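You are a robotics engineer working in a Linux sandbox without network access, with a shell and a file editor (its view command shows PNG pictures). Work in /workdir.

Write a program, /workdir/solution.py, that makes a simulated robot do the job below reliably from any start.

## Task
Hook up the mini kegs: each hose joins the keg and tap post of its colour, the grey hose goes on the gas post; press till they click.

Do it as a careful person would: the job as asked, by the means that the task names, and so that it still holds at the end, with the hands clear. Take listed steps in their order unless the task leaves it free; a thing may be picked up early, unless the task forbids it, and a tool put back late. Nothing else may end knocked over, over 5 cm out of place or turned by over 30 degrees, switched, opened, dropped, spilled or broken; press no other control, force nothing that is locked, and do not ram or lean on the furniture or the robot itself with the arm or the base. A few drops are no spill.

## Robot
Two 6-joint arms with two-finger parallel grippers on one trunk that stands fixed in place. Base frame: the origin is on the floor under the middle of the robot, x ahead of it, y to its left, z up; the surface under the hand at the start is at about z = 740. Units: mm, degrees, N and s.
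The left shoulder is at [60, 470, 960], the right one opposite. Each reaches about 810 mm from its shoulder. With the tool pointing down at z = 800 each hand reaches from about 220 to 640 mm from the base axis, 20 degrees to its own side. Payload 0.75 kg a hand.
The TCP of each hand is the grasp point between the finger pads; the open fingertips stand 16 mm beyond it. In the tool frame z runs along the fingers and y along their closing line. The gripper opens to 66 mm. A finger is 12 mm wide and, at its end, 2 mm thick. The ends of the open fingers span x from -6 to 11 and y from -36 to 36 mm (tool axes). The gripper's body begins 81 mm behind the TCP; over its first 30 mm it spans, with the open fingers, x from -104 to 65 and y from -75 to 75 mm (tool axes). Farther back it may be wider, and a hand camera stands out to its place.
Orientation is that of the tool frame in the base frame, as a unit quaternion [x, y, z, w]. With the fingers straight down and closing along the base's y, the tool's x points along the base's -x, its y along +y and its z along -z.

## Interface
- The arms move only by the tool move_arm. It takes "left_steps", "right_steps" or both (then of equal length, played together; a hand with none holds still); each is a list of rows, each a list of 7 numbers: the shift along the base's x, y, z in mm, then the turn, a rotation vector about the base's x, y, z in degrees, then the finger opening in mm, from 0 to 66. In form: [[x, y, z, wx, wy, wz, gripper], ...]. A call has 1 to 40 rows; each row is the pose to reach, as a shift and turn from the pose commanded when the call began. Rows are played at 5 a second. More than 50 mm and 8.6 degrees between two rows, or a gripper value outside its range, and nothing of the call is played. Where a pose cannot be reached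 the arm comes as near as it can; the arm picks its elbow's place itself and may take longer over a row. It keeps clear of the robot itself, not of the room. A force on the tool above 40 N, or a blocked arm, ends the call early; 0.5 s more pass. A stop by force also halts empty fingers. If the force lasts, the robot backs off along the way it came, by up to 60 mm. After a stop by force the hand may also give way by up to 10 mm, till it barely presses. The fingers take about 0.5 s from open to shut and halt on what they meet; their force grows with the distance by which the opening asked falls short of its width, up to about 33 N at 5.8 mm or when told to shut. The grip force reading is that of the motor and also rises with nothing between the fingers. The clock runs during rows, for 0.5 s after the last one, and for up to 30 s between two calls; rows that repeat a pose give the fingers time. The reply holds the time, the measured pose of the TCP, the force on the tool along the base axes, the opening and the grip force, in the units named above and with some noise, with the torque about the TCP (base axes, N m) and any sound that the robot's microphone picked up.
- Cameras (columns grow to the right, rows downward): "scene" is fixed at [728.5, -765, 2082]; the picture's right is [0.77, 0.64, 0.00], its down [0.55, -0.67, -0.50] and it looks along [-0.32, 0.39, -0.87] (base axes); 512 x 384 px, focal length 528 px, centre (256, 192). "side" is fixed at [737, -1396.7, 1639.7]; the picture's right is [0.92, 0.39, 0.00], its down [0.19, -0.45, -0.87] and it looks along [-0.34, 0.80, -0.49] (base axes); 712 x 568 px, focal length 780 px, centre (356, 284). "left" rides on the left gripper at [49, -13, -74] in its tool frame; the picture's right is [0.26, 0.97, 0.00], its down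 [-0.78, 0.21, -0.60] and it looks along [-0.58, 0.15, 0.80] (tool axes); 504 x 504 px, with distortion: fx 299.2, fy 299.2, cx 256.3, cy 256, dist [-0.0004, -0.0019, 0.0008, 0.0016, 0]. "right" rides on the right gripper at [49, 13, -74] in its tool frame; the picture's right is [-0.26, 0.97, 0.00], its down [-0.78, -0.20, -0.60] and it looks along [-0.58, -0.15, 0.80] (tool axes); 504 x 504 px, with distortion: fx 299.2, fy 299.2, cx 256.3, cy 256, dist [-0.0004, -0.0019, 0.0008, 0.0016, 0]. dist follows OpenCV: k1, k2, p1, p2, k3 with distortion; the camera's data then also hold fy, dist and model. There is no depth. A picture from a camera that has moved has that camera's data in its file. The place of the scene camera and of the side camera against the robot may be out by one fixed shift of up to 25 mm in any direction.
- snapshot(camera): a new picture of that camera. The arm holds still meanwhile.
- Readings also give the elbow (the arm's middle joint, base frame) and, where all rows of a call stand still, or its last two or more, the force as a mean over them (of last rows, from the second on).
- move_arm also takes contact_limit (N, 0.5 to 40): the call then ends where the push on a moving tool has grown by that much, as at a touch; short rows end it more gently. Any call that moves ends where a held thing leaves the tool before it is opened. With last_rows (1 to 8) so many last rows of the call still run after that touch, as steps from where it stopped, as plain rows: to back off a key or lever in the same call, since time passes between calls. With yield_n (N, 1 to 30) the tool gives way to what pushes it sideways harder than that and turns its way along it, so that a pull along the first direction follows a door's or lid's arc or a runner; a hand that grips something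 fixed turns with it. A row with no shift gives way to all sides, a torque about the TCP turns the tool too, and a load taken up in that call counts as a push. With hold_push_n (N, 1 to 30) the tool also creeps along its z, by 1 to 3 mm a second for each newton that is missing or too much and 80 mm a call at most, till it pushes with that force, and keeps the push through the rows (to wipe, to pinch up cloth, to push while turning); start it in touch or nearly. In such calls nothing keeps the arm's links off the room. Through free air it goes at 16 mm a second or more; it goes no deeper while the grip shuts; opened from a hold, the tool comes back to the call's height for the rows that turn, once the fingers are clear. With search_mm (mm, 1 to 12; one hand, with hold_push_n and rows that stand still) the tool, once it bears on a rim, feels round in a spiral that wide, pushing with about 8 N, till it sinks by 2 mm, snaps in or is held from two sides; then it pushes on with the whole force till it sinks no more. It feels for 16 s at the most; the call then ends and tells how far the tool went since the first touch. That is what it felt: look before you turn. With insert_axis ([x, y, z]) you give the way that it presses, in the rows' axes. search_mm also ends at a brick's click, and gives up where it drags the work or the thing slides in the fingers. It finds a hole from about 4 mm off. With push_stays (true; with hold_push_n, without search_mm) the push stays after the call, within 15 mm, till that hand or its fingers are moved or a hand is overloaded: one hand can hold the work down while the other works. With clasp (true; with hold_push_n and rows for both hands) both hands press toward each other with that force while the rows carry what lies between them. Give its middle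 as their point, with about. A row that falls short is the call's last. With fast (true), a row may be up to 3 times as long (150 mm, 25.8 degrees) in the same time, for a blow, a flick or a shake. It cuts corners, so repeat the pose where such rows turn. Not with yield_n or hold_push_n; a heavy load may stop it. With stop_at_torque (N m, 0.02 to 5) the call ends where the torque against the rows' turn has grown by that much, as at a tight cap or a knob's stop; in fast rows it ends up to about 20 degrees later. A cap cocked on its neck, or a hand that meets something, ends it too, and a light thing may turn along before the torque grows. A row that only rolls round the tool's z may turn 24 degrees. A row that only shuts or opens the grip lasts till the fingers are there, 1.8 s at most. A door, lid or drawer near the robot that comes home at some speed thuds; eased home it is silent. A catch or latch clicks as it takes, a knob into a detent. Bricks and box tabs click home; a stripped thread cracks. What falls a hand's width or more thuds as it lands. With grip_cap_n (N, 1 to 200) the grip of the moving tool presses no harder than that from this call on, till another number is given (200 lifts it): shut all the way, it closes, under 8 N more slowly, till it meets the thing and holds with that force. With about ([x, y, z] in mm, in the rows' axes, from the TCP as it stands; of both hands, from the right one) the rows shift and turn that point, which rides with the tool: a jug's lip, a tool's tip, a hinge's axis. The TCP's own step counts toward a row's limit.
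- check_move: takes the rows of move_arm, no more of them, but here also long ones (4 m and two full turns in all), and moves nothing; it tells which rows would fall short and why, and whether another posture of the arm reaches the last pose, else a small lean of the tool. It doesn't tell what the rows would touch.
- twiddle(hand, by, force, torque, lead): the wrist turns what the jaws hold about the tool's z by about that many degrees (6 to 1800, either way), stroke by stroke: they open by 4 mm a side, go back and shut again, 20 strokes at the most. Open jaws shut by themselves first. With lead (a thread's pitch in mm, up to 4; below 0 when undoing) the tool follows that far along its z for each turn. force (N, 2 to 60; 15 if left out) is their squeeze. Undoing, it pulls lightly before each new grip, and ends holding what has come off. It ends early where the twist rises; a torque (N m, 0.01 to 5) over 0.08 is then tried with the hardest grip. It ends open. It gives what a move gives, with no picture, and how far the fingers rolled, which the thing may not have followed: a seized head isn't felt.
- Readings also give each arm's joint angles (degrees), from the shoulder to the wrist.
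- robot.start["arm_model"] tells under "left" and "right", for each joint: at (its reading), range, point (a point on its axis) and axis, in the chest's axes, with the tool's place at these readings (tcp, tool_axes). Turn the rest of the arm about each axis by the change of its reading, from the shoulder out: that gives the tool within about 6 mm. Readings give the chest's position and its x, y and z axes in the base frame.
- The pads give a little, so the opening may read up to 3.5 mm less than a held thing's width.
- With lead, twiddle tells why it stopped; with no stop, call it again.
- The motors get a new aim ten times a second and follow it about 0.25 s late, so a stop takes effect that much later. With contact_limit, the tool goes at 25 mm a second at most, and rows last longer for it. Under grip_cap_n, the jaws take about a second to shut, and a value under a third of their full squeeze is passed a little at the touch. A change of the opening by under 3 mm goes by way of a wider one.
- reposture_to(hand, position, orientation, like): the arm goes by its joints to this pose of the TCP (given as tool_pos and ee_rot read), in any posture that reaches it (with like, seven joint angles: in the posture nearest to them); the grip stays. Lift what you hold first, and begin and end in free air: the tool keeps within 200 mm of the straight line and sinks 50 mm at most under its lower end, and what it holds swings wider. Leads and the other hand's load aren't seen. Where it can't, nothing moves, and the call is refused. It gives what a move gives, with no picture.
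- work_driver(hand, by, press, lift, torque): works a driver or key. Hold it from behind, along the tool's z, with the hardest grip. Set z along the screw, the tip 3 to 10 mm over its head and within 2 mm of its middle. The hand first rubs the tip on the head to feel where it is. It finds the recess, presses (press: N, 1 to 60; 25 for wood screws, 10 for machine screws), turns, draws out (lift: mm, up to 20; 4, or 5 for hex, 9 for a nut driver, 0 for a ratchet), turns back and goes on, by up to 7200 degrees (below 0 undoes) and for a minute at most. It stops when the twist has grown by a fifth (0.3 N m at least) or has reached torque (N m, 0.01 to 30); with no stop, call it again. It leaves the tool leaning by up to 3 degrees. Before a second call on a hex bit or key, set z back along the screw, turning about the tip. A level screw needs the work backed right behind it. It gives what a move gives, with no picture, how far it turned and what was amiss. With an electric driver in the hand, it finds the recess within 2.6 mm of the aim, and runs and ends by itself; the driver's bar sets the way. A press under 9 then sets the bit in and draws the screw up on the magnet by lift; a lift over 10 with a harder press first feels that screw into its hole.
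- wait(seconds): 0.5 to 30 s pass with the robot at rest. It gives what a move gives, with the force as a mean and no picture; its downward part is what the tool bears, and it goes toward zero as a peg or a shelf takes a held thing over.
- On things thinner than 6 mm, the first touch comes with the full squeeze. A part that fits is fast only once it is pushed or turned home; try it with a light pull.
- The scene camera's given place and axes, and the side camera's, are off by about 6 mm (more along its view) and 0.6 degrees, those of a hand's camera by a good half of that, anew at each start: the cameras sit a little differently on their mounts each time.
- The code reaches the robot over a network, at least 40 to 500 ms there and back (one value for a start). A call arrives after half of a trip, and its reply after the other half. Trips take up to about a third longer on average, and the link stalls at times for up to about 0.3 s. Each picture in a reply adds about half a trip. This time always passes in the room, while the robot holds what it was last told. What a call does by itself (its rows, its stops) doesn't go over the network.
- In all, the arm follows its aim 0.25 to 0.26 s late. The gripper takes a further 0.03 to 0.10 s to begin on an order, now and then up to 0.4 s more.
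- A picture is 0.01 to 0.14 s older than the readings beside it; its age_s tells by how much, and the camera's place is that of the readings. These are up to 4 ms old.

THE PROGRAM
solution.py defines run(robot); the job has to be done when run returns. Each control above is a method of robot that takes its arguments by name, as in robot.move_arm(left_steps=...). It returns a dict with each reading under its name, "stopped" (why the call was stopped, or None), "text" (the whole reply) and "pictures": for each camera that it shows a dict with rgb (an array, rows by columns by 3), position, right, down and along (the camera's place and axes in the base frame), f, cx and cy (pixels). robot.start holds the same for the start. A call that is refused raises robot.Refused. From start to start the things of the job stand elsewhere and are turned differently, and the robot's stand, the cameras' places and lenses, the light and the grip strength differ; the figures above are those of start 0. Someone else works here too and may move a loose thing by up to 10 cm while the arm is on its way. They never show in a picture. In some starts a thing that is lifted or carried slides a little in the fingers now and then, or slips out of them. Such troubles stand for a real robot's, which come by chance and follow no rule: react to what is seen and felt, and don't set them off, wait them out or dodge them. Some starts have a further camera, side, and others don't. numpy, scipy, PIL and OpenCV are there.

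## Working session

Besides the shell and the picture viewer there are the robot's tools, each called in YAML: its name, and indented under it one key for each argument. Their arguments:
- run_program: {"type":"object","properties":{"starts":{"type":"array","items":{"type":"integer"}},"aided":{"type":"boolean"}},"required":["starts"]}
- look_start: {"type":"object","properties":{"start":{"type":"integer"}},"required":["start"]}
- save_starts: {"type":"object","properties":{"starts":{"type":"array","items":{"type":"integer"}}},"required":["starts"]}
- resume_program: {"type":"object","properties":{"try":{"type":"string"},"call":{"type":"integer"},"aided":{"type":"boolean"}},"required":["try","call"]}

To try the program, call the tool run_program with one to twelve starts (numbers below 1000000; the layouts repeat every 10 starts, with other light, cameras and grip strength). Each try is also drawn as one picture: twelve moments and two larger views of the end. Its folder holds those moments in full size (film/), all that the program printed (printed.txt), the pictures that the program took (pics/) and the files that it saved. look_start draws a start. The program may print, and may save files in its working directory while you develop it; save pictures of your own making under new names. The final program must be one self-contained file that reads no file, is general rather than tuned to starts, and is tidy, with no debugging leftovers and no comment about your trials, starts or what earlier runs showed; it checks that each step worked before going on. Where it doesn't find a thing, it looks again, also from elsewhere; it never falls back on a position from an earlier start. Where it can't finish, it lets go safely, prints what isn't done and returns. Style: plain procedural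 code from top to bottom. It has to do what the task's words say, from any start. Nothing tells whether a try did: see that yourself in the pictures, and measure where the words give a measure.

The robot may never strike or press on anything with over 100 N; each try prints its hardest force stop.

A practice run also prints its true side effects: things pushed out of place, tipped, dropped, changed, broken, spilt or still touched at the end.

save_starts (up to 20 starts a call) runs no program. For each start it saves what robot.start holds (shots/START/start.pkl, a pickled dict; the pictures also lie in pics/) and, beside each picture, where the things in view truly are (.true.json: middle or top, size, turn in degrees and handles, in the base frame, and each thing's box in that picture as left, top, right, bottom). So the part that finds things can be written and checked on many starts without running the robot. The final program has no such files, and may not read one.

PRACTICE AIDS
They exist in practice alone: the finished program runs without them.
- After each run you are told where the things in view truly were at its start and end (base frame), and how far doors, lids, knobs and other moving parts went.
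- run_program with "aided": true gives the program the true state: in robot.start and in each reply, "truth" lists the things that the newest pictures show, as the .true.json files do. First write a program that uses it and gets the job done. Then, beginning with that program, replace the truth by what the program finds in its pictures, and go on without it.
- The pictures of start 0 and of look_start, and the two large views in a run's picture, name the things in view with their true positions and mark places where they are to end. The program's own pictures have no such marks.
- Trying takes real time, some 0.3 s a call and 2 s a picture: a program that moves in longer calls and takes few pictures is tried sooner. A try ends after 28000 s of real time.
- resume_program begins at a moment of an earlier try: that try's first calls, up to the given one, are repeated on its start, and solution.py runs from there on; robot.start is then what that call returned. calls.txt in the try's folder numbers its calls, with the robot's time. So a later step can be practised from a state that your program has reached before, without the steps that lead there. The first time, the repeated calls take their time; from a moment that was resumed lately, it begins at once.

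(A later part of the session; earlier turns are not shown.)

```bash
cd /workdir && sed -n 360,710p src/p6_act.py
```

```text
    work['fetched'].append(job['key'])
    work['failed'].append(pose)
    for other in work['plugs']:
        other['fresh'] = False
    arm['grip'] = OPENING
    if not travel(work, arm, retreat(pose, 62)):
        return
    if settle(work, arm, retreat(pose, 32), (2, 5), 3) < 8 and settle(work, arm, (pose[0] - UP, pose[1]), (2, 1.2), 3) < 8:
        if set_grip(work, arm, 0.0)['stopped']:
            settle(work, arm, (pose[0] + 2 * UP, pose[1]), (2, 1.2), 2)
            set_grip(work, arm, 0.0)
    if 1.5 < arm['opening'] < 13:
        settle(work, arm, (pose[0] + 8 * UP, pose[1]), (4, 3), 2)
        draw_hose(work, arm, pose[0] * LEVEL + job['top'] * UP)
        draw_hose(work, arm, job['last'] * LEVEL + tool_pose(arm)[0][2] * UP)
        last = tool_pose(arm)[0] * LEVEL + job['last'][2] * UP
        if pose_cost(arm, (last, pose[1]), obstacles(work, job['plug'])) < np.inf:
            draw_hose(work, arm, last)
        expect(work, job['plug'], dict(place=(last + job['dangle']) * LEVEL + TABLE * UP, axis=UP, barb=pose[1][:, 1]))
    let_go(work, arm)


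def sag_of(arm):
    """How far the joints' commands lead them through the arm's own weight."""
    return inverse(arm, arm['command']) - inverse(arm, arm['read']) - arm['slack']


def push(work, arm, point, sag, force):
    """Bear on a point with a force, following where the plug has led the hand; tells whether that went smoothly."""
    bend = deflection(arm, point, force)
    pose = forward(arm, inverse(arm, arm['read']) + sag + bend + np.clip(3 * bend, -SLACK, SLACK))
    return not play(work['robot'], work['arms'], {arm['hand']: straight(arm['command'], pose, 9.0)})['stopped']


def press(work, arm, pose, post):
    """Lower a held plug that hovers over its post onto it, and press; tells whether the hand got far enough down."""
    def offset():
        return tool_pose(arm)[0] - pose[0]

    def lower(distance):
        steer(work['robot'], work['arms'], arm, (tool_pose(arm)[0] - distance * UP, tool_pose(arm)[1]), 5.0)

    steer(work['robot'], work['arms'], arm, (pose[0] + 22 * UP, pose[1]), 5.0)
    sag = sag_of(arm)
    steer(work['robot'], work['arms'], arm, (pose[0] + 8 * UP, pose[1]), 5.0)
    if offset()[2] > 15:
        lower(6)
    if offset()[2] > 15:
        return False
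    lower(offset()[2] - 1)
    for force in (7, 12, 17, 21):
        if (arm['clicked'] or not holds(arm) or not push(work, arm, post + 10 * UP, sag, -force * UP)
                or not -2.5 < offset()[2] < 12.5 or np.linalg.norm(offset()[:2]) > 7):
            break
    push(work, arm, post + 10 * UP, sag, np.zeros(3))
    return offset()[2] < 11


def bear_on_cap(work, arm, pose, top, barb):
    """Press with fingertips that stand just over a cap. The hose tips a plug towards its barb: push against that, and sway."""
    sag = sag_of(arm)
    steer(work['robot'], work['arms'], arm, (pose[0] - 4 * UP, pose[1]), 5.0)
    for step, (force, sway) in enumerate(CAP_PUSHES):
        miss = (pose[0] - tool_pose(arm)[0]) * LEVEL
        side = miss + min(0.1 * (step + 1), 0.35) * force * towards(heading(-barb) + sway)
        side /= max(1, np.linalg.norm(side) / (0.42 * force))
        if arm['clicked'] or np.linalg.norm(miss) > 7 or not push(work, arm, top, sag, side - force * UP):
            break
    push(work, arm, top, sag, np.zeros(3))


def press_cap(work, plug, rise):
    """Press a plug that stands about `rise` too high on its post home with the shut fingertips; tells whether it clicked."""
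    def pose_on(top, azimuth, lean):
        return top - leaning(azimuth, lean) @ [3.2 + 5 * np.sign(lean), 0, 16], leaning(azimuth, lean)

    solids, ways = obstacles(work), []
    for arm in work['arms'].values():
        arm['clicked'] = False
        for way in [(azimuth, lean) for azimuth in range(0, 360, 15) for lean in (-10, 10, 25, 40)]:
            pose = pose_on(plug['place'] + CAP[1] * UP, *way)
            if (cost := pose_cost(arm, pose, solids)) < np.inf:
                ways.append((cost + abs(way[1]) / 30 + np.abs(joints_for(arm, pose) - arm['joints']).max() / 150, arm, way, pose))
    for _, arm, way, pose in sorted(ways, key=lambda way: way[0])[:8:7]:
        make_room(work, arm)
        arm['grip'] = OPENING
        if not travel(work, arm, retreat(pose, 45)):
            continue
        settle(work, arm, (pose[0] + 22 * (UP + unit(pose[1][:, 0] * LEVEL)), pose[1]), (6, 6), 2)
        view = look(work['robot'], arm)
        place, axis, quality = fit_plug([view], plug['colour'], plug['place'] + rise * UP, UP, (9, 9, 3, 6, 6), 6.0)
        if quality < 0.33:
            continue
        top = place + CAP[1] * axis - 2.5 * plug['barb'] * LEVEL
        pose = pose_on(top, *way)
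        set_grip(work, arm, 0.0)
        if settle(work, arm, (pose[0] + 8 * UP, pose[1]), (1.2, 3), 4) < 5:
            bear_on_cap(work, arm, pose, top, plug['barb'])
        shift(work, arm, 40 * UP)
        set_grip(work, arm, OPENING)
        if any(arm['clicked'] for arm in work['arms'].values()):
            return True
    return False


def sight_post(work, arm, held, key, pose):
    """Hover near a post with its plug; returns how the plug sits in the hand and where the post is, or None."""
    post, back = work['posts'][key], unit(pose[1][:, 0] * LEVEL)
    high, low = (pose[0] + 58 * UP - 10 * back, pose[1]), (pose[0] + 34 * UP + 18 * back, pose[1])
    if not travel(work, arm, retreat(pose, 60) if joints_for(arm, high) is None else high, held):
        return None
    for closer in (False, True):
        if not holds(arm) or closer and settle(work, arm, low, (4, 4), 2) == np.inf:
            return None
        view = look(work['robot'], arm)
        seen = fit_in_hand(view, held)
        if seen is None and by_collar(held):
            return None
        held = seen or held
        carried = in_room(held, view['tool'])
        covers = [rims(carried['place'], carried['axis'], part, 1.5) for part in (COLLAR, BODY)]
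        place, quality = fit_post([view], key[1], post, (5, 5, 2), 5.0, covers)
        if quality > 0.5 or angle_between(carried['axis'], UP) > 15:
            return held, place if quality > 0.5 else post
    return held, post


def stands_on(plug, post):
    return (plug['place'][2] - post[2] < 11 and gap(plug, dict(place=post + 5 * UP, axis=UP)) < 11
            and angle_between(plug['axis'], UP) < 13)


def connect(work, arm, held, key):
    """Carry a held plug to its post and press it on; returns the hold, and whether the plug is on."""
    nudges = [0.0, -3.5, 3.5]
    for _ in range(6):
        cost, azimuth = best_seat(work, arm, held, key, {})
        if cost == np.inf or not holds(arm) or not nudges or arm['snags'] > 1:
            break
        sighted = sight_post(work, arm, held, key, upright_pose(held, work['posts'][key], azimuth))
        if sighted is None:
            continue
        held, post = sighted
        carried = in_room(held, tool_pose(arm))
        target = post + nudges[0] * unit(np.cross(tool_pose(arm)[1][:, 1], UP))
        pose = upright_pose(held, target, heading(carried['barb']))
        if angle_between(carried['axis'], UP) > 15 or pose_cost(arm, pose, without_post(obstacles(work), post)) == np.inf:
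            continue
        if settle(work, arm, (pose[0] + 30 * UP, pose[1]), (1.0, 4), 5) > 6 or not holds(arm):
            continue
        if press(work, arm, pose, target):
            seen = fit_in_hand(look(work['robot'], arm), held) if holds(arm) and not arm['clicked'] else None
            if seen is None or stands_on(in_room(seen, tool_pose(arm)), post):
                return seen or held, True
            held = seen
        nudges = nudges[1:]
        settle(work, arm, (pose[0] + 40 * UP, pose[1]), (5, 12), 2)
    return held, False


def finish(work, job, held):
    """Lift a plug that the fingers hold, and take it to its post or, failing that, to a better place."""
    arm, plug, key, post, on = job['arm'], job['plug'], job['key'], work['posts'][job['key']], False
    if shift(work, arm, 65 * UP)['stopped'] and stands_on(plug, post):
        # A plug that stays on its post against a pull is fast.
        work['seated'][key] = dict(plug, place=post, axis=UP, clicked=True)
        let_go(work, arm)
        check_post(work, key, views_around(work, middle(plug)))
        return
    arm['clicked'] = False
    if holds(arm):
        held = fit_in_hand(look(work['robot'], arm), held) or held
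    if holds(arm) and job['kind'] == 'seat':
        held, on = connect(work, arm, held, key)
        work['refused'] += [key] * (holds(arm) and not on)
    if on:
        left = in_room(held, tool_pose(arm))
        plug = work['seated'][key] = dict(left, place=post, axis=UP)
        let_go(work, arm)
        plug['clicked'] = arm['clicked'] or press_cap(work, plug, np.clip(left['place'][2] - post[2], 3, 9))
        if not plug['clicked']:
            check_post(work, key, views_around(work, middle(plug)))
        return
    if holds(arm):
        held = put_down(work, arm, held, plug, key)
        work['stood'].append(key)
    leave(work, arm, held, plug)


def twist(work, arm, angle):
    place, axes = arm['command']
    path = [(place, rot_z(part) @ axes) for part in np.linspace(0, angle, 21)[1:]]
    play(work['robot'], work['arms'], {arm['hand']: path})


def tug(work, holder, puller, way, angle):
    """Twist a plug to and fro and pull at the hose that is wedged in it, till that stays slack; tells whether it does."""
    pulls, reach = [], 0
    twist(work, holder, angle)
    while len(pulls) < 34 and reach < 200:
        if shift(work, puller, 10 * way, 5.0)['stopped'] or not holds(holder) or not holds(puller):
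            return False
        pulls.append(-puller['force'] @ way)
        taut, reach = np.array(pulls) - np.mean(pulls[:2]), reach + 10
        if taut[-1] > 12:
            angle, reach = -angle, reach - 40
            shift(work, puller, -40 * way)
            twist(work, holder, angle)
        elif taut.max() > 3.5 and taut[-4:].max() < 1.5 and reach > 90:
            break
    shift(work, puller, -50 * way)
    return taut[-4:].max() < 3.5


def wrench(work, job, held):
    """Free a held plug of the hose that is wedged in it, with the other hand holding that hose by its far plug."""
    arm, anchor, way = job['arm'], job['anchor'], job['way']
    work['wrenched'].append(job['key'])
    far_end = take(work, anchor)
    if far_end is None:
        leave(work, arm, held, job['plug'])
        expect(work, anchor['plug'], anchor['plug'])
        return
    work['plugs'] = [other for other in work['plugs'] if other is not anchor['plug']]
    shift(work, arm, 45 * way + 8 * UP, 8.0)
    shift(work, anchor['arm'], 65 * UP)
    free = tug(work, arm, anchor['arm'], way, job['angle'])
    expect(work, job['caught'], dict(job['caught'], place=job['plug']['place'] + 110 * way))
    finish(work, anchor, far_end)
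    make_room(work, arm)
    finish(work, dict(job, kind='seat' if free else 'stand'), held)


def do_job(work, job):
    if job['kind'] == 'fetch':
        fetch(work, job)
        return
    held = take(work, job)
    if held is None:
        work['failed'].append(job['pose'])
        return
    work['plugs'] = [other for other in work['plugs'] if other is not job['plug']]
    if job['kind'] == 'slide':
        slide(work, job['arm'], job['change'])
        work['slid'].append(job['key'])
        leave(work, job['arm'], held, job['plug'])
    elif job['kind'] == 'wrench':
        wrench(work, job, held)
    else:
        finish(work, job, held)


def check_post(work, key, views):
    """Look at a post and press its plug home if need be. One that is off, or badly on and will not click, is loose again."""
    post = work['posts'][key]
    views = seeing(views, post + 22 * UP)
    if len(views) < 2:
        return
    plug, before = plug_on(views, key[1], post), work['seated'].pop(key, {})
    if plug['merit'] < (0.12 if before else 0.27):
        return
    rise, clicked = plug['place'][2] - post[2], before.get('clicked', False)
    work['seated'][key] = dict(plug, place=post, axis=UP, checked=True)
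    if not clicked or rise > 3:
        clicked = press_cap(work, work['seated'][key], max(rise, 3)) or (clicked and rise < 5)
    work['seated'][key]['clicked'] = clicked
    if not clicked and (rise > 2.5 or plug['merit'] < 0.3 or angle_between(plug['axis'], UP) > 5 or 'checked' in before):
        del work['seated'][key]
        work['plugs'].append(plug)
        work['refused'].append(key)
        trace_hoses(work, views, [plug])


def check_posts(work, keys):
    views = []
    for arm in work['arms'].values():
        arm['popped'] = False
    for key in sorted(keys, key=lambda key: work['posts'][key][1]):
        post = work['posts'][key]
        if len(seeing(views, post + 22 * UP, 310)) < 3:
            views = views_around(work, post + 22 * UP)
        check_post(work, key, views)


# ---------------------------------------------------------------- the job

def get_ready(robot):
    """Calibrate the arms and find the posts and plugs; None if that fails even after a second look."""
    arms, views = {hand: make_arm(robot.start, hand) for hand in HANDS}, []
    for _ in range(2):
        views += survey(robot, arms)
        posts = find_posts(views) if calibrate(arms, views) else {}
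        if len(posts) == 7:
            work = dict(robot=robot, arms=arms, posts=posts, fixed=fixed_solids(posts), plugs=[], seated={},
                        snags=[], failed=[], stood=[], slid=[], wrenched=[], fetched=[], refused=[])
            take_stock(work, views)
            return work
    return None


def connect_all(work, overview):
    """Do one job after the other till no plug is left that a hand can do anything with."""
    given_up, jobs, looks, stalled = len(work['posts']), 0, 0, False
    for _ in range(100):
        missing = sum(loose_counts(work).values()) - len(work['plugs'])
        unseen = [plug for plug in work['plugs'] if 'hose' not in plug]
        if is_stuck(work) or jobs > 22:
            return
        if any(arm['popped'] for arm in work['arms'].values()):
            check_posts(work, work['seated'])
        elif unseen:
            inspect(work, unseen[0])
        elif missing > given_up:
            overview, given_up = search(work), len(work['posts'])
        elif missing and overview:
            job = next((job for plug in strays(work, overview) if (job := plan_fetch(work, plug, 32.0))), None)
            overview = None
            if job:
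                fetch(work, job)
                given_up = missing - 1
        elif (job := plan_wrench(work) or plan_slide(work) or choose_job(work)) is None:
            if stalled or not work['plugs']:
                return
            # No hand gets at the plugs that are left: treat them as strays, which are drawn out by their hoses.
            overview, given_up, stalled, work['plugs'] = search(work), len(work['posts']), True, []
        elif not job['plug']['fresh'] and looks < 6:
            inspect(work, job['plug'])
            looks += 1
        else:
            do_job(work, job)
            overview, given_up, jobs, looks, stalled = None, missing, jobs + 1, 0, False


def run(robot):
    work = get_ready(robot)
    if work is None:
        print('Nothing is hooked up: the posts were not found.')
        return
    for attempt in range(3):
        connect_all(work, search(work) if attempt else None)
        check_posts(work, work['posts'])
        if not loose_counts(work) or is_stuck(work):
            break
    make_room(work)
    faults = [f"{colour} {kind}: {'no click heard' if (kind, colour) in work['seated'] else 'not hooked up'}"
              for kind, colour in work['posts'] if not work['seated'].get((kind, colour), {}).get('clicked')]
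    print('; '.join(faults) or 'All plugs have clicked home.')
```

```bash
cd /workdir && sed -n 1,260p src/p5_plan.py
```

```text
# ---------------------------------------------------------------- keeping clear
# A solid is a box with a rounded rim: its middle, its axes, its half sizes and the radius added around its z.

def rod(foot, axis, length, radius):
    return np.array([*(foot + axis * length / 2), *across(axis)[0], *across(axis)[1], *axis, 0, 0, length / 2, radius])


def block(centre, axes, half):
    return np.array([*centre, *axes.T.ravel(), half[0] - 8, half[1] - 8, half[2], 8])


def clearances(points, solids):
    """The distance of each point from the nearest of some solids; below zero where it lies within one."""
    axes = solids[:, 3:12].reshape(-1, 3, 3)
    local = np.abs(axes @ points.T - axes @ solids[:, :3, None]) - solids[:, 12:15, None]
    side = np.sqrt(np.maximum(local[:, 0], 0) ** 2 + np.maximum(local[:, 1], 0) ** 2) - solids[:, 15:]
    outside = np.sqrt(np.maximum(side, 0) ** 2 + np.maximum(local[:, 2], 0) ** 2)
    return np.min(outside + np.minimum(np.maximum(side, local[:, 2]), 0), axis=0)


def clearance(points, solids):
    return clearances(points, solids).min()


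def row_axes(posts):
    """Level axes of the row of posts: away from the robot, from the taps to the kegs, up."""
    return rot_z(heading(posts['keg', 'blue'] - posts['tap', 'grey']) - 90)


def fixed_solids(posts):
    """Kegs, manifold, posts and gas bottle, placed by the posts, and the robot's own platform."""
    axes = row_axes(posts)
    taps = np.array([place for (kind, _), place in posts.items() if kind == 'tap']) * LEVEL + TABLE * UP
    kegs = np.array([place for (kind, _), place in posts.items() if kind == 'keg']) * LEVEL + TABLE * UP
    length = np.ptp(taps @ axes[:, 1]) / 2 + 42
    bottle = posts['tap', 'grey'] * LEVEL + TABLE * UP + axes @ [47, -116, 0]
    return np.array([block(taps.mean(0) + 35 * UP, axes, (25, length, 35)), rod(bottle, UP, 125, 38), rod(bottle, UP, 215, 24),
                     block([0, 0, TABLE + 115], np.eye(3), (205, 600, 28))]
                    + [rod(keg, UP, height, radius) for keg in kegs for height, radius in ((118, 56), (135, 46), (166, 33))]
                    + [rod(place - 15 * UP, UP, 15, RING[2]) for place in posts.values()]
                    + [rod(place, UP, NIPPLE[1], NIPPLE[2]) for place in posts.values()])


def plug_solids(plug):
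    """A plug's barb with the start of its hose, its collar and its body."""
    return np.array([rod(plug['place'] + BARB_HEIGHT * plug['axis'], plug['barb'], 40, 4),
                     rod(plug['place'], plug['axis'], COLLAR[1], COLLAR[2]), rod(plug['place'], plug['axis'], CAP[1], BODY[2])])


def curtains(work):
    """Solids that fill the room in front of the row in which the hoses of connected plugs hang."""
    front, solids = -row_axes(work['posts'])[:, 0], []
    for colour in COLOURS:
        tops = [plug['place'] + CAP[1] * UP for plug in work['seated'].values() if plug['colour'] == colour]
        for top in np.linspace(tops[0], tops[-1], 5 * len(tops) - 4) if tops else ():
            solids.append(rod(top + 90 * front, -UP, top[2] - TABLE, 75))
    return np.array(solids)


def box_points(low, high, step=22.0):
    grid = np.stack(np.meshgrid(*[np.linspace(a, b, int((b - a) / step) + 2) for a, b in zip(low, high)]), -1).reshape(-1, 3)
    return grid[np.any((grid == low) | (grid == high), axis=1)]


def finger_points(opening):
    lengths = (0, 5, 11, 18, 26, 36, 48, 62, 78)
    corners = np.array([finger_corners(side, opening, length)[1] for side in (-1, 1) for length in lengths])
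    return np.concatenate([corners, (corners + corners[:, [1, 0, 3, 2]])[:, ::2] / 2], 1).reshape(-1, 3)


# The hand behind its fingers: rail, camera, bracket and motor.
HAND = np.concatenate([box_points((-20, -75, -100), (20, 75, -75)), box_points((40, -32, -95), (62, 32, -72)),
                       box_points((-104, -30, -140), (-45, 30, -100), 35), box_points((-40, -30, -200), (25, 30, -110), 45)])
OPENING = 45.0
FINGERS = finger_points(OPENING)


def arm_points(arm, q, pose):
    """Points on the hand behind its fingers and on the underside of the forearm."""
    wrist = pose[0] - arm['tool'] * pose[1][:, 2]
    elbow = arm['shoulder'] + arm['upper'] * (rot_z(arm['sign'] * q[0]) @ rot_y(q[1] + arm['crank']))[:, 2]
    return np.concatenate([pose[0] + HAND @ pose[1].T, np.linspace(wrist, elbow, 10)[:7] - 35 * UP])


def retreat(pose, distance):
    """The pose from which the fingers come down on a plug, and to which they leave it."""
    return pose[0] + distance * unit(UP - pose[1][:, 2]), pose[1]


def draw_back(pose):
    """The shift that gets flat fingers out from under a hose before they rise."""
    return -90 * ramp(pose[1][2, 2], -0.55, -0.35) * pose[1][:, 2]


def pose_cost(arm, pose, solids):
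    """How awkward it is to bring the open fingers to a pose; infinite if out of reach or if anything is in the way."""
    joints, above = joints_for(arm, pose), joints_for(arm, retreat(pose, 60))
    if joints is None or above is None:
        return np.inf
    body, fingers = arm_points(arm, joints, pose), pose[0] + FINGERS @ pose[1].T
    lift = retreat(pose, 1)[0] - pose[0]
    near = solids[np.linalg.norm(solids[:, :2] - pose[0][:2], axis=1) < 330]
    room = min(body[:, 2].min() - TABLE, clearance(np.concatenate([body, body + 55 * lift + draw_back(pose)]), solids))
    tight = clearance(np.concatenate([fingers, fingers + 20 * lift, fingers + 45 * lift]), near) if len(near) else 99
    low = fingers[:, 2].min() - TABLE
    if room < 5 or tight < 1 or low < 0.5:
        return np.inf
    bend = min(joints[2], above[2]) - arm['crank']
    return (3 * ramp(room, 22, 5) ** 2 + 3 * ramp(tight, 9, 1) ** 2 + ramp(low, 5, 0) + 2 * ramp(bend, 45, 16) ** 2
            + ramp(joints[4], 35, 14) + 0.5 * ramp(abs(joints[5]), 90, 170) + 1.5 * ramp(abs(joints[3]), 35, 150))


# ---------------------------------------------------------------- choosing what to do

# Ways to hold a plug: how far above its mouth, the lean of the fingers against its axis, and what that costs.
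HOLDS = [(27, -20, 0.5), (26, 0, 0.0), (27, 15, 0.0), (27, 30, 0.2), (26, 45, 0.5), (25, 58, 1.2),
         (9, 45, 2.0), (8, 55, 2.2), (7, 70, 2.6), (7, 90, 3.0), (7, -90, 3.5), (7, -70, 3.5), (8, -55, 3.5), (9, -45, 3.5)]
SIDE_TILTS = [(0, 0.0), (-12, 0.7), (12, 0.7), (-24, 2.2), (24, 2.2)]
STAND_COST, FETCH_COST = 3.0, 9.0
HOSE_LENGTH, GAS_HOSE_LENGTH = 595.0, 335.0


def is_upright(plug):
    return plug['axis'][2] > 0.8


def grasp_pose(plug, grasp):
    """The tool pose of a grasp, and how the plug then sits in the tool frame."""
    height, lean, azimuth, side = grasp
    first = plug['barb'] if is_upright(plug) else unit(plug['axis'] * plug['axis'][2] - UP)
    frame = np.array([first, np.cross(plug['axis'], first), plug['axis']]).T @ rot_z(azimuth)
    level = frame @ rot_y(180 - lean)
    axes = turn(frame[:, 0] * side) @ level
    held = dict(colour=plug['colour'], axis=level.T @ plug['axis'], barb=level.T @ plug['barb'], lead=plug['lead'],
                width=2 * (BODY if height > COLLAR[1] else COLLAR)[2])
    held['place'] = PAD - height * held['axis']
    return (plug['place'] + (height + abs(side) / 8) * plug['axis'] - axes @ PAD, axes), held


def failures(work, pose):
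    """The cost of trying a grasp where one has failed, all the more in the same way."""
    return sum(2.0 + 2 * (np.trace(pose[1].T @ axes) > 2.8)
               for place, axes in work['failed'] if np.linalg.norm(pose[0] - place) < 25)


def grasp_cost(work, plug, pose, held):
    """A grasp should leave the barb free, catch no hose, and differ from those that have failed."""
    if pose[1][2, 2] > -0.4:
        return np.inf
    shut = FINGERS - np.sign(FINGERS) * [0, (OPENING - held['width']) / 2, 0]
    coming = FINGERS + 12 * (retreat(pose, 1)[0] - pose[0]) @ pose[1]
    room = clearance(np.concatenate([shut, (shut + FINGERS) / 2, FINGERS, coming]), plug_solids(held)[:1])
    x, y, back = np.abs((plug['cloud'] - pose[0]) @ pose[1] - [3, 0, 19]).T
    level = ((plug['cloud'] - pose[0]) @ pose[1][:, 2] < 19) & (x < 7 + 0.27 * back) & (y > held['width'] / 2 - 2)
    pinched, pushed = np.sum(level & (y < OPENING / 2 + 1)), np.sum(level & (y < OPENING / 2 + 3 + 0.44 * back))
    cost = 2 * ramp(room, 8, 0) ** 2 + 2 * ramp(pinched, 1, 20) + 0.7 * ramp(pushed, 1, 30) + failures(work, pose)
    return cost if room > 0.5 else np.inf


def spin(arm, pose):
    """The heading of the fingers' closing line, counted on through whole turns of the wrist."""
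    q = inverse(arm, pose)
    rough = 90 + arm['sign'] * (q[0] - q[5])
    return rough + wrap(heading(pose[1][:, 1]) - rough)


def hose_winding(work, plug, arm, pose):
    """How an upright plug's hose is wound round it, for a hand that takes it at a pose."""
    anchor = np.mean([plug['hose'][-1], *other_ends(work, plug)], axis=0)
    wound = bearings(plug, np.vstack([plug['hose'], anchor]))[-1]
    return (anchor, heading(anchor - plug['place']), wound + spin(arm, pose)) if is_upright(plug) else None


def winding_cost(held, spot, spun):
    """A hose that gets wound round its plug comes under the mouth."""
    if held['winding'] is None:
        return 0.0
    anchor, bearing, wound = held['winding']
    wound += wrap(heading(anchor - spot) - bearing) - spun
    return 4 * ramp(abs(wound - 0.6 * held['lead']), 80, 200) + 3 * ramp(abs(wound), 150, 220)


def upright_pose(held, spot, azimuth):
    """The tool pose that stands a held plug on a spot with its barb towards `azimuth`."""
    axes = rot_z(azimuth) @ np.array([held['barb'], np.cross(held['axis'], held['barb']), held['axis']])
    return spot - axes @ held['place'], axes


def obstacles(work, without=None):
    plugs = [plug for plug in [*work['plugs'], *work['seated'].values()] if plug is not without]
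    return np.concatenate([work['fixed'], *map(plug_solids, plugs)])


def without_post(solids, post):
    return solids[(np.linalg.norm(solids[:, :2] - post[:2], axis=1) > 8) | (solids[:, 2] < post[2] - 12)]


def barb_cost(work, key, azimuth, lead):
    """A hose should leave its post to the front and keep off the free posts."""
    ends = work['posts'][key] + np.array([50 * towards(azimuth), 55 * towards(azimuth + lead)])
    free = [place for other, place in work['posts'].items() if other != key and other not in work['seated']]
    return (1.2 * ramp(towards(azimuth + 0.6 * lead) @ row_axes(work['posts'])[:, 0], -1, 0.8) ** 1.5
            + sum(2 * ramp(np.linalg.norm((ends - place)[:, :2], axis=1).min(), 55, 25) for place in free))


def best_seat(work, arm, held, key, memo):
    """The cost of the best way to put a held plug on a post, and the barb's azimuth for it."""
    post, axes = work['posts'][key], upright_pose(held, UP, 0)[1]
    offset, hold = heading(axes[:, 1]), (arm['hand'], *np.round([*held['place'], *held['axis']], 2))
    if hold not in memo:
        solids = without_post(obstacles(work), post)
        poses = {way: upright_pose(held, post, way - offset) for way in range(0, 360, 15)}
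        memo[hold] = [(way, cost + 5 * ramp(axes[2, 2], -0.55, 0) + 0.6 * ramp(axes[2, 2], -0.85, -0.7), spin(arm, pose))
                      for way, pose in poses.items() if (cost := pose_cost(arm, pose, solids)) < np.inf]
    return min([(cost + barb_cost(work, key, way - offset, held['lead']) + winding_cost(held, post, spun), way - offset)
                for way, cost, spun in memo[hold]], default=(np.inf, 0))


def post_for(work, plug):
    """The post that a loose plug belongs on: of a hose's two plugs, the one further along the row goes to the keg."""
    free = [key for key in work['posts'] if key[1] == plug['colour'] and key not in work['seated']]
    twins = [other for other in work['plugs'] if other['colour'] == plug['colour'] and other is not plug]
    if len(free) == 2 and twins:
        return 'keg' if (middle(plug) - middle(twins[0])) @ row_axes(work['posts'])[:, 1] > 0 else 'tap', plug['colour']
    return min(free, key=lambda key: np.linalg.norm(work['posts'][key] - middle(plug)))


def other_ends(work, plug):
    """The middle of the plug at the other end of a plug's hose, in a list that is empty if there is none."""
    return [middle(other) for other in [*work['plugs'], *work['seated'].values()]
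            if other['colour'] == plug['colour'] and other is not plug]


def drag_cost(ends, spot):
    """The cost of taking a plug so far that its hose drags the other end along."""
    return sum(4 * ramp(np.linalg.norm(end - spot), 470, 620) for end in ends)


def hose_ends(work, colour, loose):
    """Where the ends of a hose are while only these plugs are still loose."""
    ends = {key: place for key, place in work['posts'].items() if key[1] == colour}
    return ends | {post_for(work, plug): middle(plug) for plug in loose if plug['colour'] == colour}


def covering(work, plug, loose, spot):
    """How surely a plug's hose sweeps or covers a spot when the plug goes to its post, from 0 to 1."""
    key = post_for(work, plug)
    post, ends = work['posts'][key], hose_ends(work, plug['colour'], loose)
    last = sum(other['colour'] == plug['colour'] for other in loose) == 1
    slack = HOSE_LENGTH - max(np.linalg.norm(end - post) for other, end in ends.items() if other != key) if last else 0
    swept = np.array([post, *ends.values()], np.float32)[:, :2].copy()
    return ramp(cv2.pointPolygonTest(swept, (float(spot[0]), float(spot[1])), True) + 0.2 * slack, -50, 0)


def order_costs(work, loose, memo):
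    """For each loose plug, the least that the hoses disturb each other in all if it is the next to be connected."""
    state = tuple(map(id, loose))
    if state not in memo:
        memo[state] = []
```

```bash
cd /workdir && sed -n 260,490p src/p5_plan.py
```

```text
        memo[state] = []
        for plug in loose:
            key, others = post_for(work, plug), [other for other in loose if other['colour'] != plug['colour']]
            ends = [end for other, end in hose_ends(work, plug['colour'], loose).items() if other != key]
            hoses = [spot for colour in {other['colour'] for other in others}
                     for spot in np.linspace(*hose_ends(work, colour, loose).values(), 5)[1:4]]
            memo[state].append(sum(3 * covering(work, plug, loose, middle(other)) for other in others)
                               + sum(0.3 * covering(work, plug, loose, spot) for spot in hoses)
                               + drag_cost(ends, work['posts'][key])
                               + min(order_costs(work, [other for other in loose if other is not plug], memo), default=0))
    return memo[state]


def in_the_way(work, spot):
    """How surely one of the drink hoses will sweep or cover a spot."""
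    loose = [plug for plug in work['plugs'] if plug['colour'] != 'grey']
    return max([covering(work, plug, state, spot) for plug in loose for state in (loose, [plug])], default=0)


def nearer_arm(work, spot):
    return min(work['arms'].values(), key=lambda arm: np.linalg.norm(arm['shoulder'] - spot))


def free_spots(work, plug, key):
    """Open places on the table where a plug can be stood for a better grasp, best first, each with its cost."""
    post, axes = work['posts'][key], row_axes(work['posts'])
    spots = (post * LEVEL + TABLE * UP) + level_grid((-190, -120), (-300, 301), 0, 20).reshape(-1, 3) @ axes.T
    others = [other for other in work['plugs'] if other is not plug]
    hoses = sum(level_colours(plug['views'], (spots + 3 * UP + 12 * towards(angle))[None].astype(np.float32))[0].max(1)
                for angle in range(0, 360, 45))
    hanging = ramp(clearances(spots + 60 * UP, curtains(work)), 50, -25) if work['seated'] else 0
    costs = [np.linalg.norm(spot - plug['place']) / 200 + np.linalg.norm((spot - post)[:2]) / 300
             + drag_cost(other_ends(work, plug), spot)
             + sum(6 * ramp(np.linalg.norm((middle(other) + 15 * other['barb'] - spot)[:2]), 95, 45) for other in others)
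             + (6 * in_the_way(work, spot) if plug['colour'] == 'grey' else 0) + 3 * ramp(spot[0], 345, 300)
             + 4 * ramp(np.linalg.norm(spot - nearer_arm(work, post)['shoulder']), 540, 700)
             for spot in spots] + np.minimum(hoses, 1.5) + 2 * hanging
    return [(costs[k], spots[k]) for k in np.argsort(costs)[[0, 2, 5, 9, 14, 20, 30, 45]]]


def in_room(held, pose):
    """A held plug in the base frame, for a given tool pose."""
    return dict(held, place=pose[0] + pose[1] @ held['place'], axis=pose[1] @ held['axis'], barb=pose[1] @ held['barb'])


def best_stand(work, arm, held, plug, key, spots):
    """The cost and the tool pose of the best way to put a held plug down: upright if it can be, else lying."""
    solids, best = obstacles(work, plug), (np.inf, None)
    shoulder = nearer_arm(work, work['posts'][key])['shoulder']
    lean = np.degrees(np.arctan2(-held['axis'][0], -held['axis'][2]))
    for cost, spot in spots:
        inward = heading(unit(shoulder - spot) - 0.5 * row_axes(work['posts'])[:, 0])
        ways = [(extra, upright_pose(held, spot + 2 * UP, inward + change))
                for change, extra in ((0, 0), (-30, 0.3), (30, 0.3), (180, 1), (-60, 1.2), (60, 1.2), (150, 1.4), (210, 1.4))]
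        for change in (0, -35, 35, -70, 70):
            axes = leaning(inward + change + 180 * (lean < 0), np.clip(lean - np.copysign(90, lean), -25, 35))
            lying = in_room(held, (np.zeros(3), axes))
            lowest = min(underside(lying['place'], lying['axis']), (FINGERS @ axes.T)[:, 2].min() - 3)
            ways.append((9 + abs(change) / 50, (spot + (2 - lowest) * UP, axes)))
        for extra, pose in ways:
            if cost + extra < best[0] and (total := cost + extra + pose_cost(arm, pose, solids)) < best[0]:
                best = min(best, (total + winding_cost(held, spot, spin(arm, pose)), pose), key=lambda way: way[0])
    return best


def ways_to_take(work, plug, limit):
    """All grasps of a plug that cost less than `limit`, the cheapest first."""
    solids, picks = obstacles(work, plug), []
    for height, lean, base in HOLDS:
        for side, extra in SIDE_TILTS if is_upright(plug) and height > COLLAR[1] else SIDE_TILTS[:1]:
            for azimuth in range(0, 360, 15) if base + extra < limit else ():
                grasp = (height, lean, azimuth, side)
                pose, held = grasp_pose(plug, grasp)
                own = base + extra + grasp_cost(work, plug, pose, held)
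                for arm in work['arms'].values():
                    if own < limit and (cost := own + pose_cost(arm, pose, solids)) < limit:
                        picks.append(dict(cost=cost, arm=arm, grasp=grasp, pose=pose, plug=plug,
                                          held=dict(held, winding=hose_winding(work, plug, arm, pose))))
    return sorted(picks, key=lambda pick: pick['cost'])


def hose_grasps(work, plug):
    """Ways to grip a plug's hose, the cheapest first: the cost, the arm, the pose, and where the plug will then dangle."""
    solids, hose, picks = obstacles(work), plug['hose'], []
    maps = [hose_maps(view, work['plugs']) for view in plug['views']]
    beside = box_points((-2, -22, 0), (8, 22, 14), 6.0)
    for k in range(3, min(len(hose) - 2, 45), 3):
        along, length = unit(hose[k - 2] - hose[k + 2]), plug.get('hidden', 0) + 34 + 6 * k
        for axes in [leaning(azimuth, lean) for azimuth in range(0, 360, 20) for lean in (-15, 0, 20, 40)]:
            if abs(along @ axes[:, 1]) < 0.3 and abs(along @ axes[:, 2]) < 0.8:
                place = hose[k] - axes @ [3, 0, 5]
                rise = max(0, TABLE + 0.8 - (place + FINGERS @ axes.T)[:, 2].min())
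                pose = (place + rise * UP, axes)
                for arm in work['arms'].values():
                    if (cost := pose_cost(arm, pose, solids)) < np.inf:
                        hoses = hose_scores(plug['views'], maps, pose[0] + beside @ axes.T)
                        other = np.delete(hoses, COLOURS.index(plug['colour']), 1).max()
                        cost += length / 80 + 2 * ramp(rise, 6, 11) + 3 * ramp(other, 0.6, 0.85) + failures(work, pose)
                        picks.append((cost, arm, pose, 0.6 * min(length, 110) * along * LEVEL - 0.5 * length * UP))
    return sorted(picks, key=lambda pick: pick[0])


def plan_fetch(work, plug, limit):
    """The cheapest job under `limit` that lifts a plug to the open table by its hose; else None."""
    key, best = post_for(work, plug), None
    extra = FETCH_COST + 3 * work['fetched'].count(key)
    picks = hose_grasps(work, plug)[:30:2] if extra < limit else []
    spots = free_spots(work, plug, key) if picks else []
    behind = ramp(plug['place'][0] - work['posts'][key][0], -70, -20)
    for cost, arm, (place, axes), dangle in picks:
        wanted = max(place[2], plug['place'][2] + 40) - 2 * dangle[2] + 60 * behind
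        for own, spot in spots:
            last = spot - dangle * [1, 1, 0.6] + 20 * UP
            for top in np.linspace(wanted, max(place[2], last[2]) + 30, 5):
                way = np.linspace(place, last, 3) * LEVEL + top * UP
                total = extra + cost + own / 2 + (wanted - top) / 60
                if total < limit:
                    total += max(pose_cost(arm, (stop, axes), work['fixed']) for stop in [*way, last])
                if total < limit:
                    best, limit = dict(kind='fetch', key=key, plug=plug, arm=arm, pose=(place, axes), cost=total,
                                       top=top, last=last, dangle=dangle), total
    return best


def plan_plug(work, plug, limit, may_seat):
    """The cheapest job under `limit` that takes a plug to its post, or to a better place on the table; else None."""
    key, picks, memo, best = post_for(work, plug), ways_to_take(work, plug, limit), {}, None
    for pick in picks if may_seat else ():
        if pick['cost'] < limit and (cost := pick['cost'] + best_seat(work, pick['arm'], pick['held'], key, memo)[0]) < limit:
            best, limit = dict(pick, kind='seat', key=key, cost=cost), cost
    extra = STAND_COST + 2 * work['stood'].count(key)
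    picks = [pick for pick in picks if pick['cost'] + extra < limit]
    spots = free_spots(work, plug, key) if picks else []
    for pick in picks[:6] + picks[6:60:4]:
        if pick['cost'] + extra < limit:
            cost = pick['cost'] + extra + 0.5 * best_stand(work, pick['arm'], pick['held'], plug, key, spots)[0]
            if cost < limit:
                best, limit = dict(pick, kind='stand', key=key, cost=cost), cost
    return plan_fetch(work, plug, limit) or best


def wedged_hoses(work):
    """Each plug whose hose is caught in another plug, that plug, and the hose's point there: its number, offset and heading."""
    for plug in work['plugs']:
        for other in work['plugs']:
            offsets = plug['hose'] - other['place']
            gaps = np.linalg.norm(offsets[:, :2], axis=1) + 99 * (np.abs(offsets[:, 2] - 28) > 23)
            k = np.argmin(gaps)
            if other['colour'] != plug['colour'] and is_upright(other) and gaps[k] < 11 and k < len(offsets) - 4:
                yield plug, other, k, offsets[k], heading(offsets[k + 4] - offsets[max(k - 4, 0)])


def untangling_slides(work):
    """Slides over the table that would free a hose which is wedged in the top of another plug: its plug, a shift and a cost."""
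    for plug, _, k, offset, along in wedged_hoses(work):
        for angle in (-120, -90, -60, 60, 90, 120) if offset[2] > BARB_HEIGHT and k > 1 else ():
            way, aslant = towards(along + angle), abs(np.sin(np.radians(angle)))
            yield plug, way * (55 + 0.9 * k) / aslant, 3 * (1 - aslant) - 0.1 * offset @ way


def body_grasps(work, plug):
    return [pick for pick in ways_to_take(work, plug, 8) if pick['grasp'][0] > COLLAR[1]][:60]


def plan_slide(work):
    """The cheapest job that frees a wedged hose; None if there is none, or no way to do it."""
    best, limit, picks = None, 14.0, {}
    for plug, change, cost in untangling_slides(work):
        key, solids = post_for(work, plug), obstacles(work, plug)
        shape = np.vstack([*(rims(plug['place'], plug['axis'], part)[::5] for part in (COLLAR, BODY)), plug['hose'][:1]])
        cost += sum(2 * ramp(clearance(shape + share * change, solids), 10, -8) for share in (0.35, 0.7, 1.0))
        cost += 6 * ramp(plug['place'][0] + change[0], 300, 250) + 5 * work['slid'].count(key)
        if cost < limit and id(plug) not in picks:
            picks[id(plug)] = body_grasps(work, plug)
        for pick in picks.get(id(plug), ()):
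            goal = (pick['pose'][0] + change + 3 * UP, pick['pose'][1])
            if cost + pick['cost'] < limit and (total := cost + pick['cost'] + pose_cost(pick['arm'], goal, solids)) < limit:
                best, limit = dict(pick, kind='slide', key=key, cost=total, change=change), total
    return best


def cost_after(work, pick, change, angle):
    """The cost of the pose to which a shift and a twist about the vertical take a grasp, if the wrist can turn that far."""
    arm, pose = pick['arm'], (pick['pose'][0] + change, rot_z(angle) @ pick['pose'][1])
    cost = pose_cost(arm, pose, work['fixed'])
    return cost if cost < np.inf and abs(spin(arm, pose) - spin(arm, pick['pose']) - angle) < 90 else np.inf


def plan_wrench(work):
    """A job for both hands that frees a hose which is wedged in the side of another plug; None if there is none."""
    for plug, other, _, offset, _ in wedged_hoses(work):
        twins = [twin for twin in work['plugs'] if twin['colour'] == plug['colour'] and twin is not plug]
        if offset[2] > BARB_HEIGHT or not twins or len(work['wrenched']) > 3:
            continue
        way = unit((middle(twins[0]) - middle(other)) * LEVEL)
        holders = [(pick['cost'] + cost_after(work, pick, 45 * way + 8 * UP, angle) + (abs(angle) < 160), pick, angle)
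                   for pick in body_grasps(work, other) for angle in (160, -160, 100, -100)]
        cost, holder, angle = min(holders, key=lambda entry: entry[0], default=(np.inf, None, 0))
        anchors = [(pick['cost'] + cost_after(work, pick, 200 * way + 65 * UP, 0), pick)
                   for pick in body_grasps(work, twins[0]) if holder and pick['arm'] is not holder['arm']]
        extra, anchor = min(anchors, key=lambda entry: entry[0], default=(np.inf, None))
        if cost + extra < np.inf:
            return dict(holder, kind='wrench', key=post_for(work, other), cost=cost + extra, way=way, angle=angle, caught=plug,
                        anchor=dict(anchor, kind='stand', key=post_for(work, twins[0])))
    return None


def choose_job(work):
    """What to do next: the plug whose hose disturbs the others least, as far as it is easy to get at."""
    drinks = [plug for plug in work['plugs'] if plug['colour'] != 'grey']
    costs, queue = order_costs(work, drinks, {}), []
    for cost, plug in zip(costs, drinks):
        rank = 2 * (cost - min(costs)) + 3 * work['refused'].count(post_for(work, plug)) - 9 * (not is_upright(plug))
        queue.append((rank, plug, True))
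    for plug in work['plugs']:
        if plug['colour'] == 'grey':
            # The gas is connected last, but its plug may have to be set aside early.
            queue.append((42.0, plug, True))
            if in_the_way(work, middle(plug)) > 0.6 or any(gap(plug, other) < 60 for other in drinks):
                queue.append((-7.0, plug, False))
    best, limit = None, 82.0
    for rank, plug, may_seat in sorted(queue, key=lambda entry: entry[0]):
        job = plan_plug(work, plug, limit - rank, may_seat) if rank < limit else None
        if job:
            best, limit = job, rank + job['cost']
    return best
```

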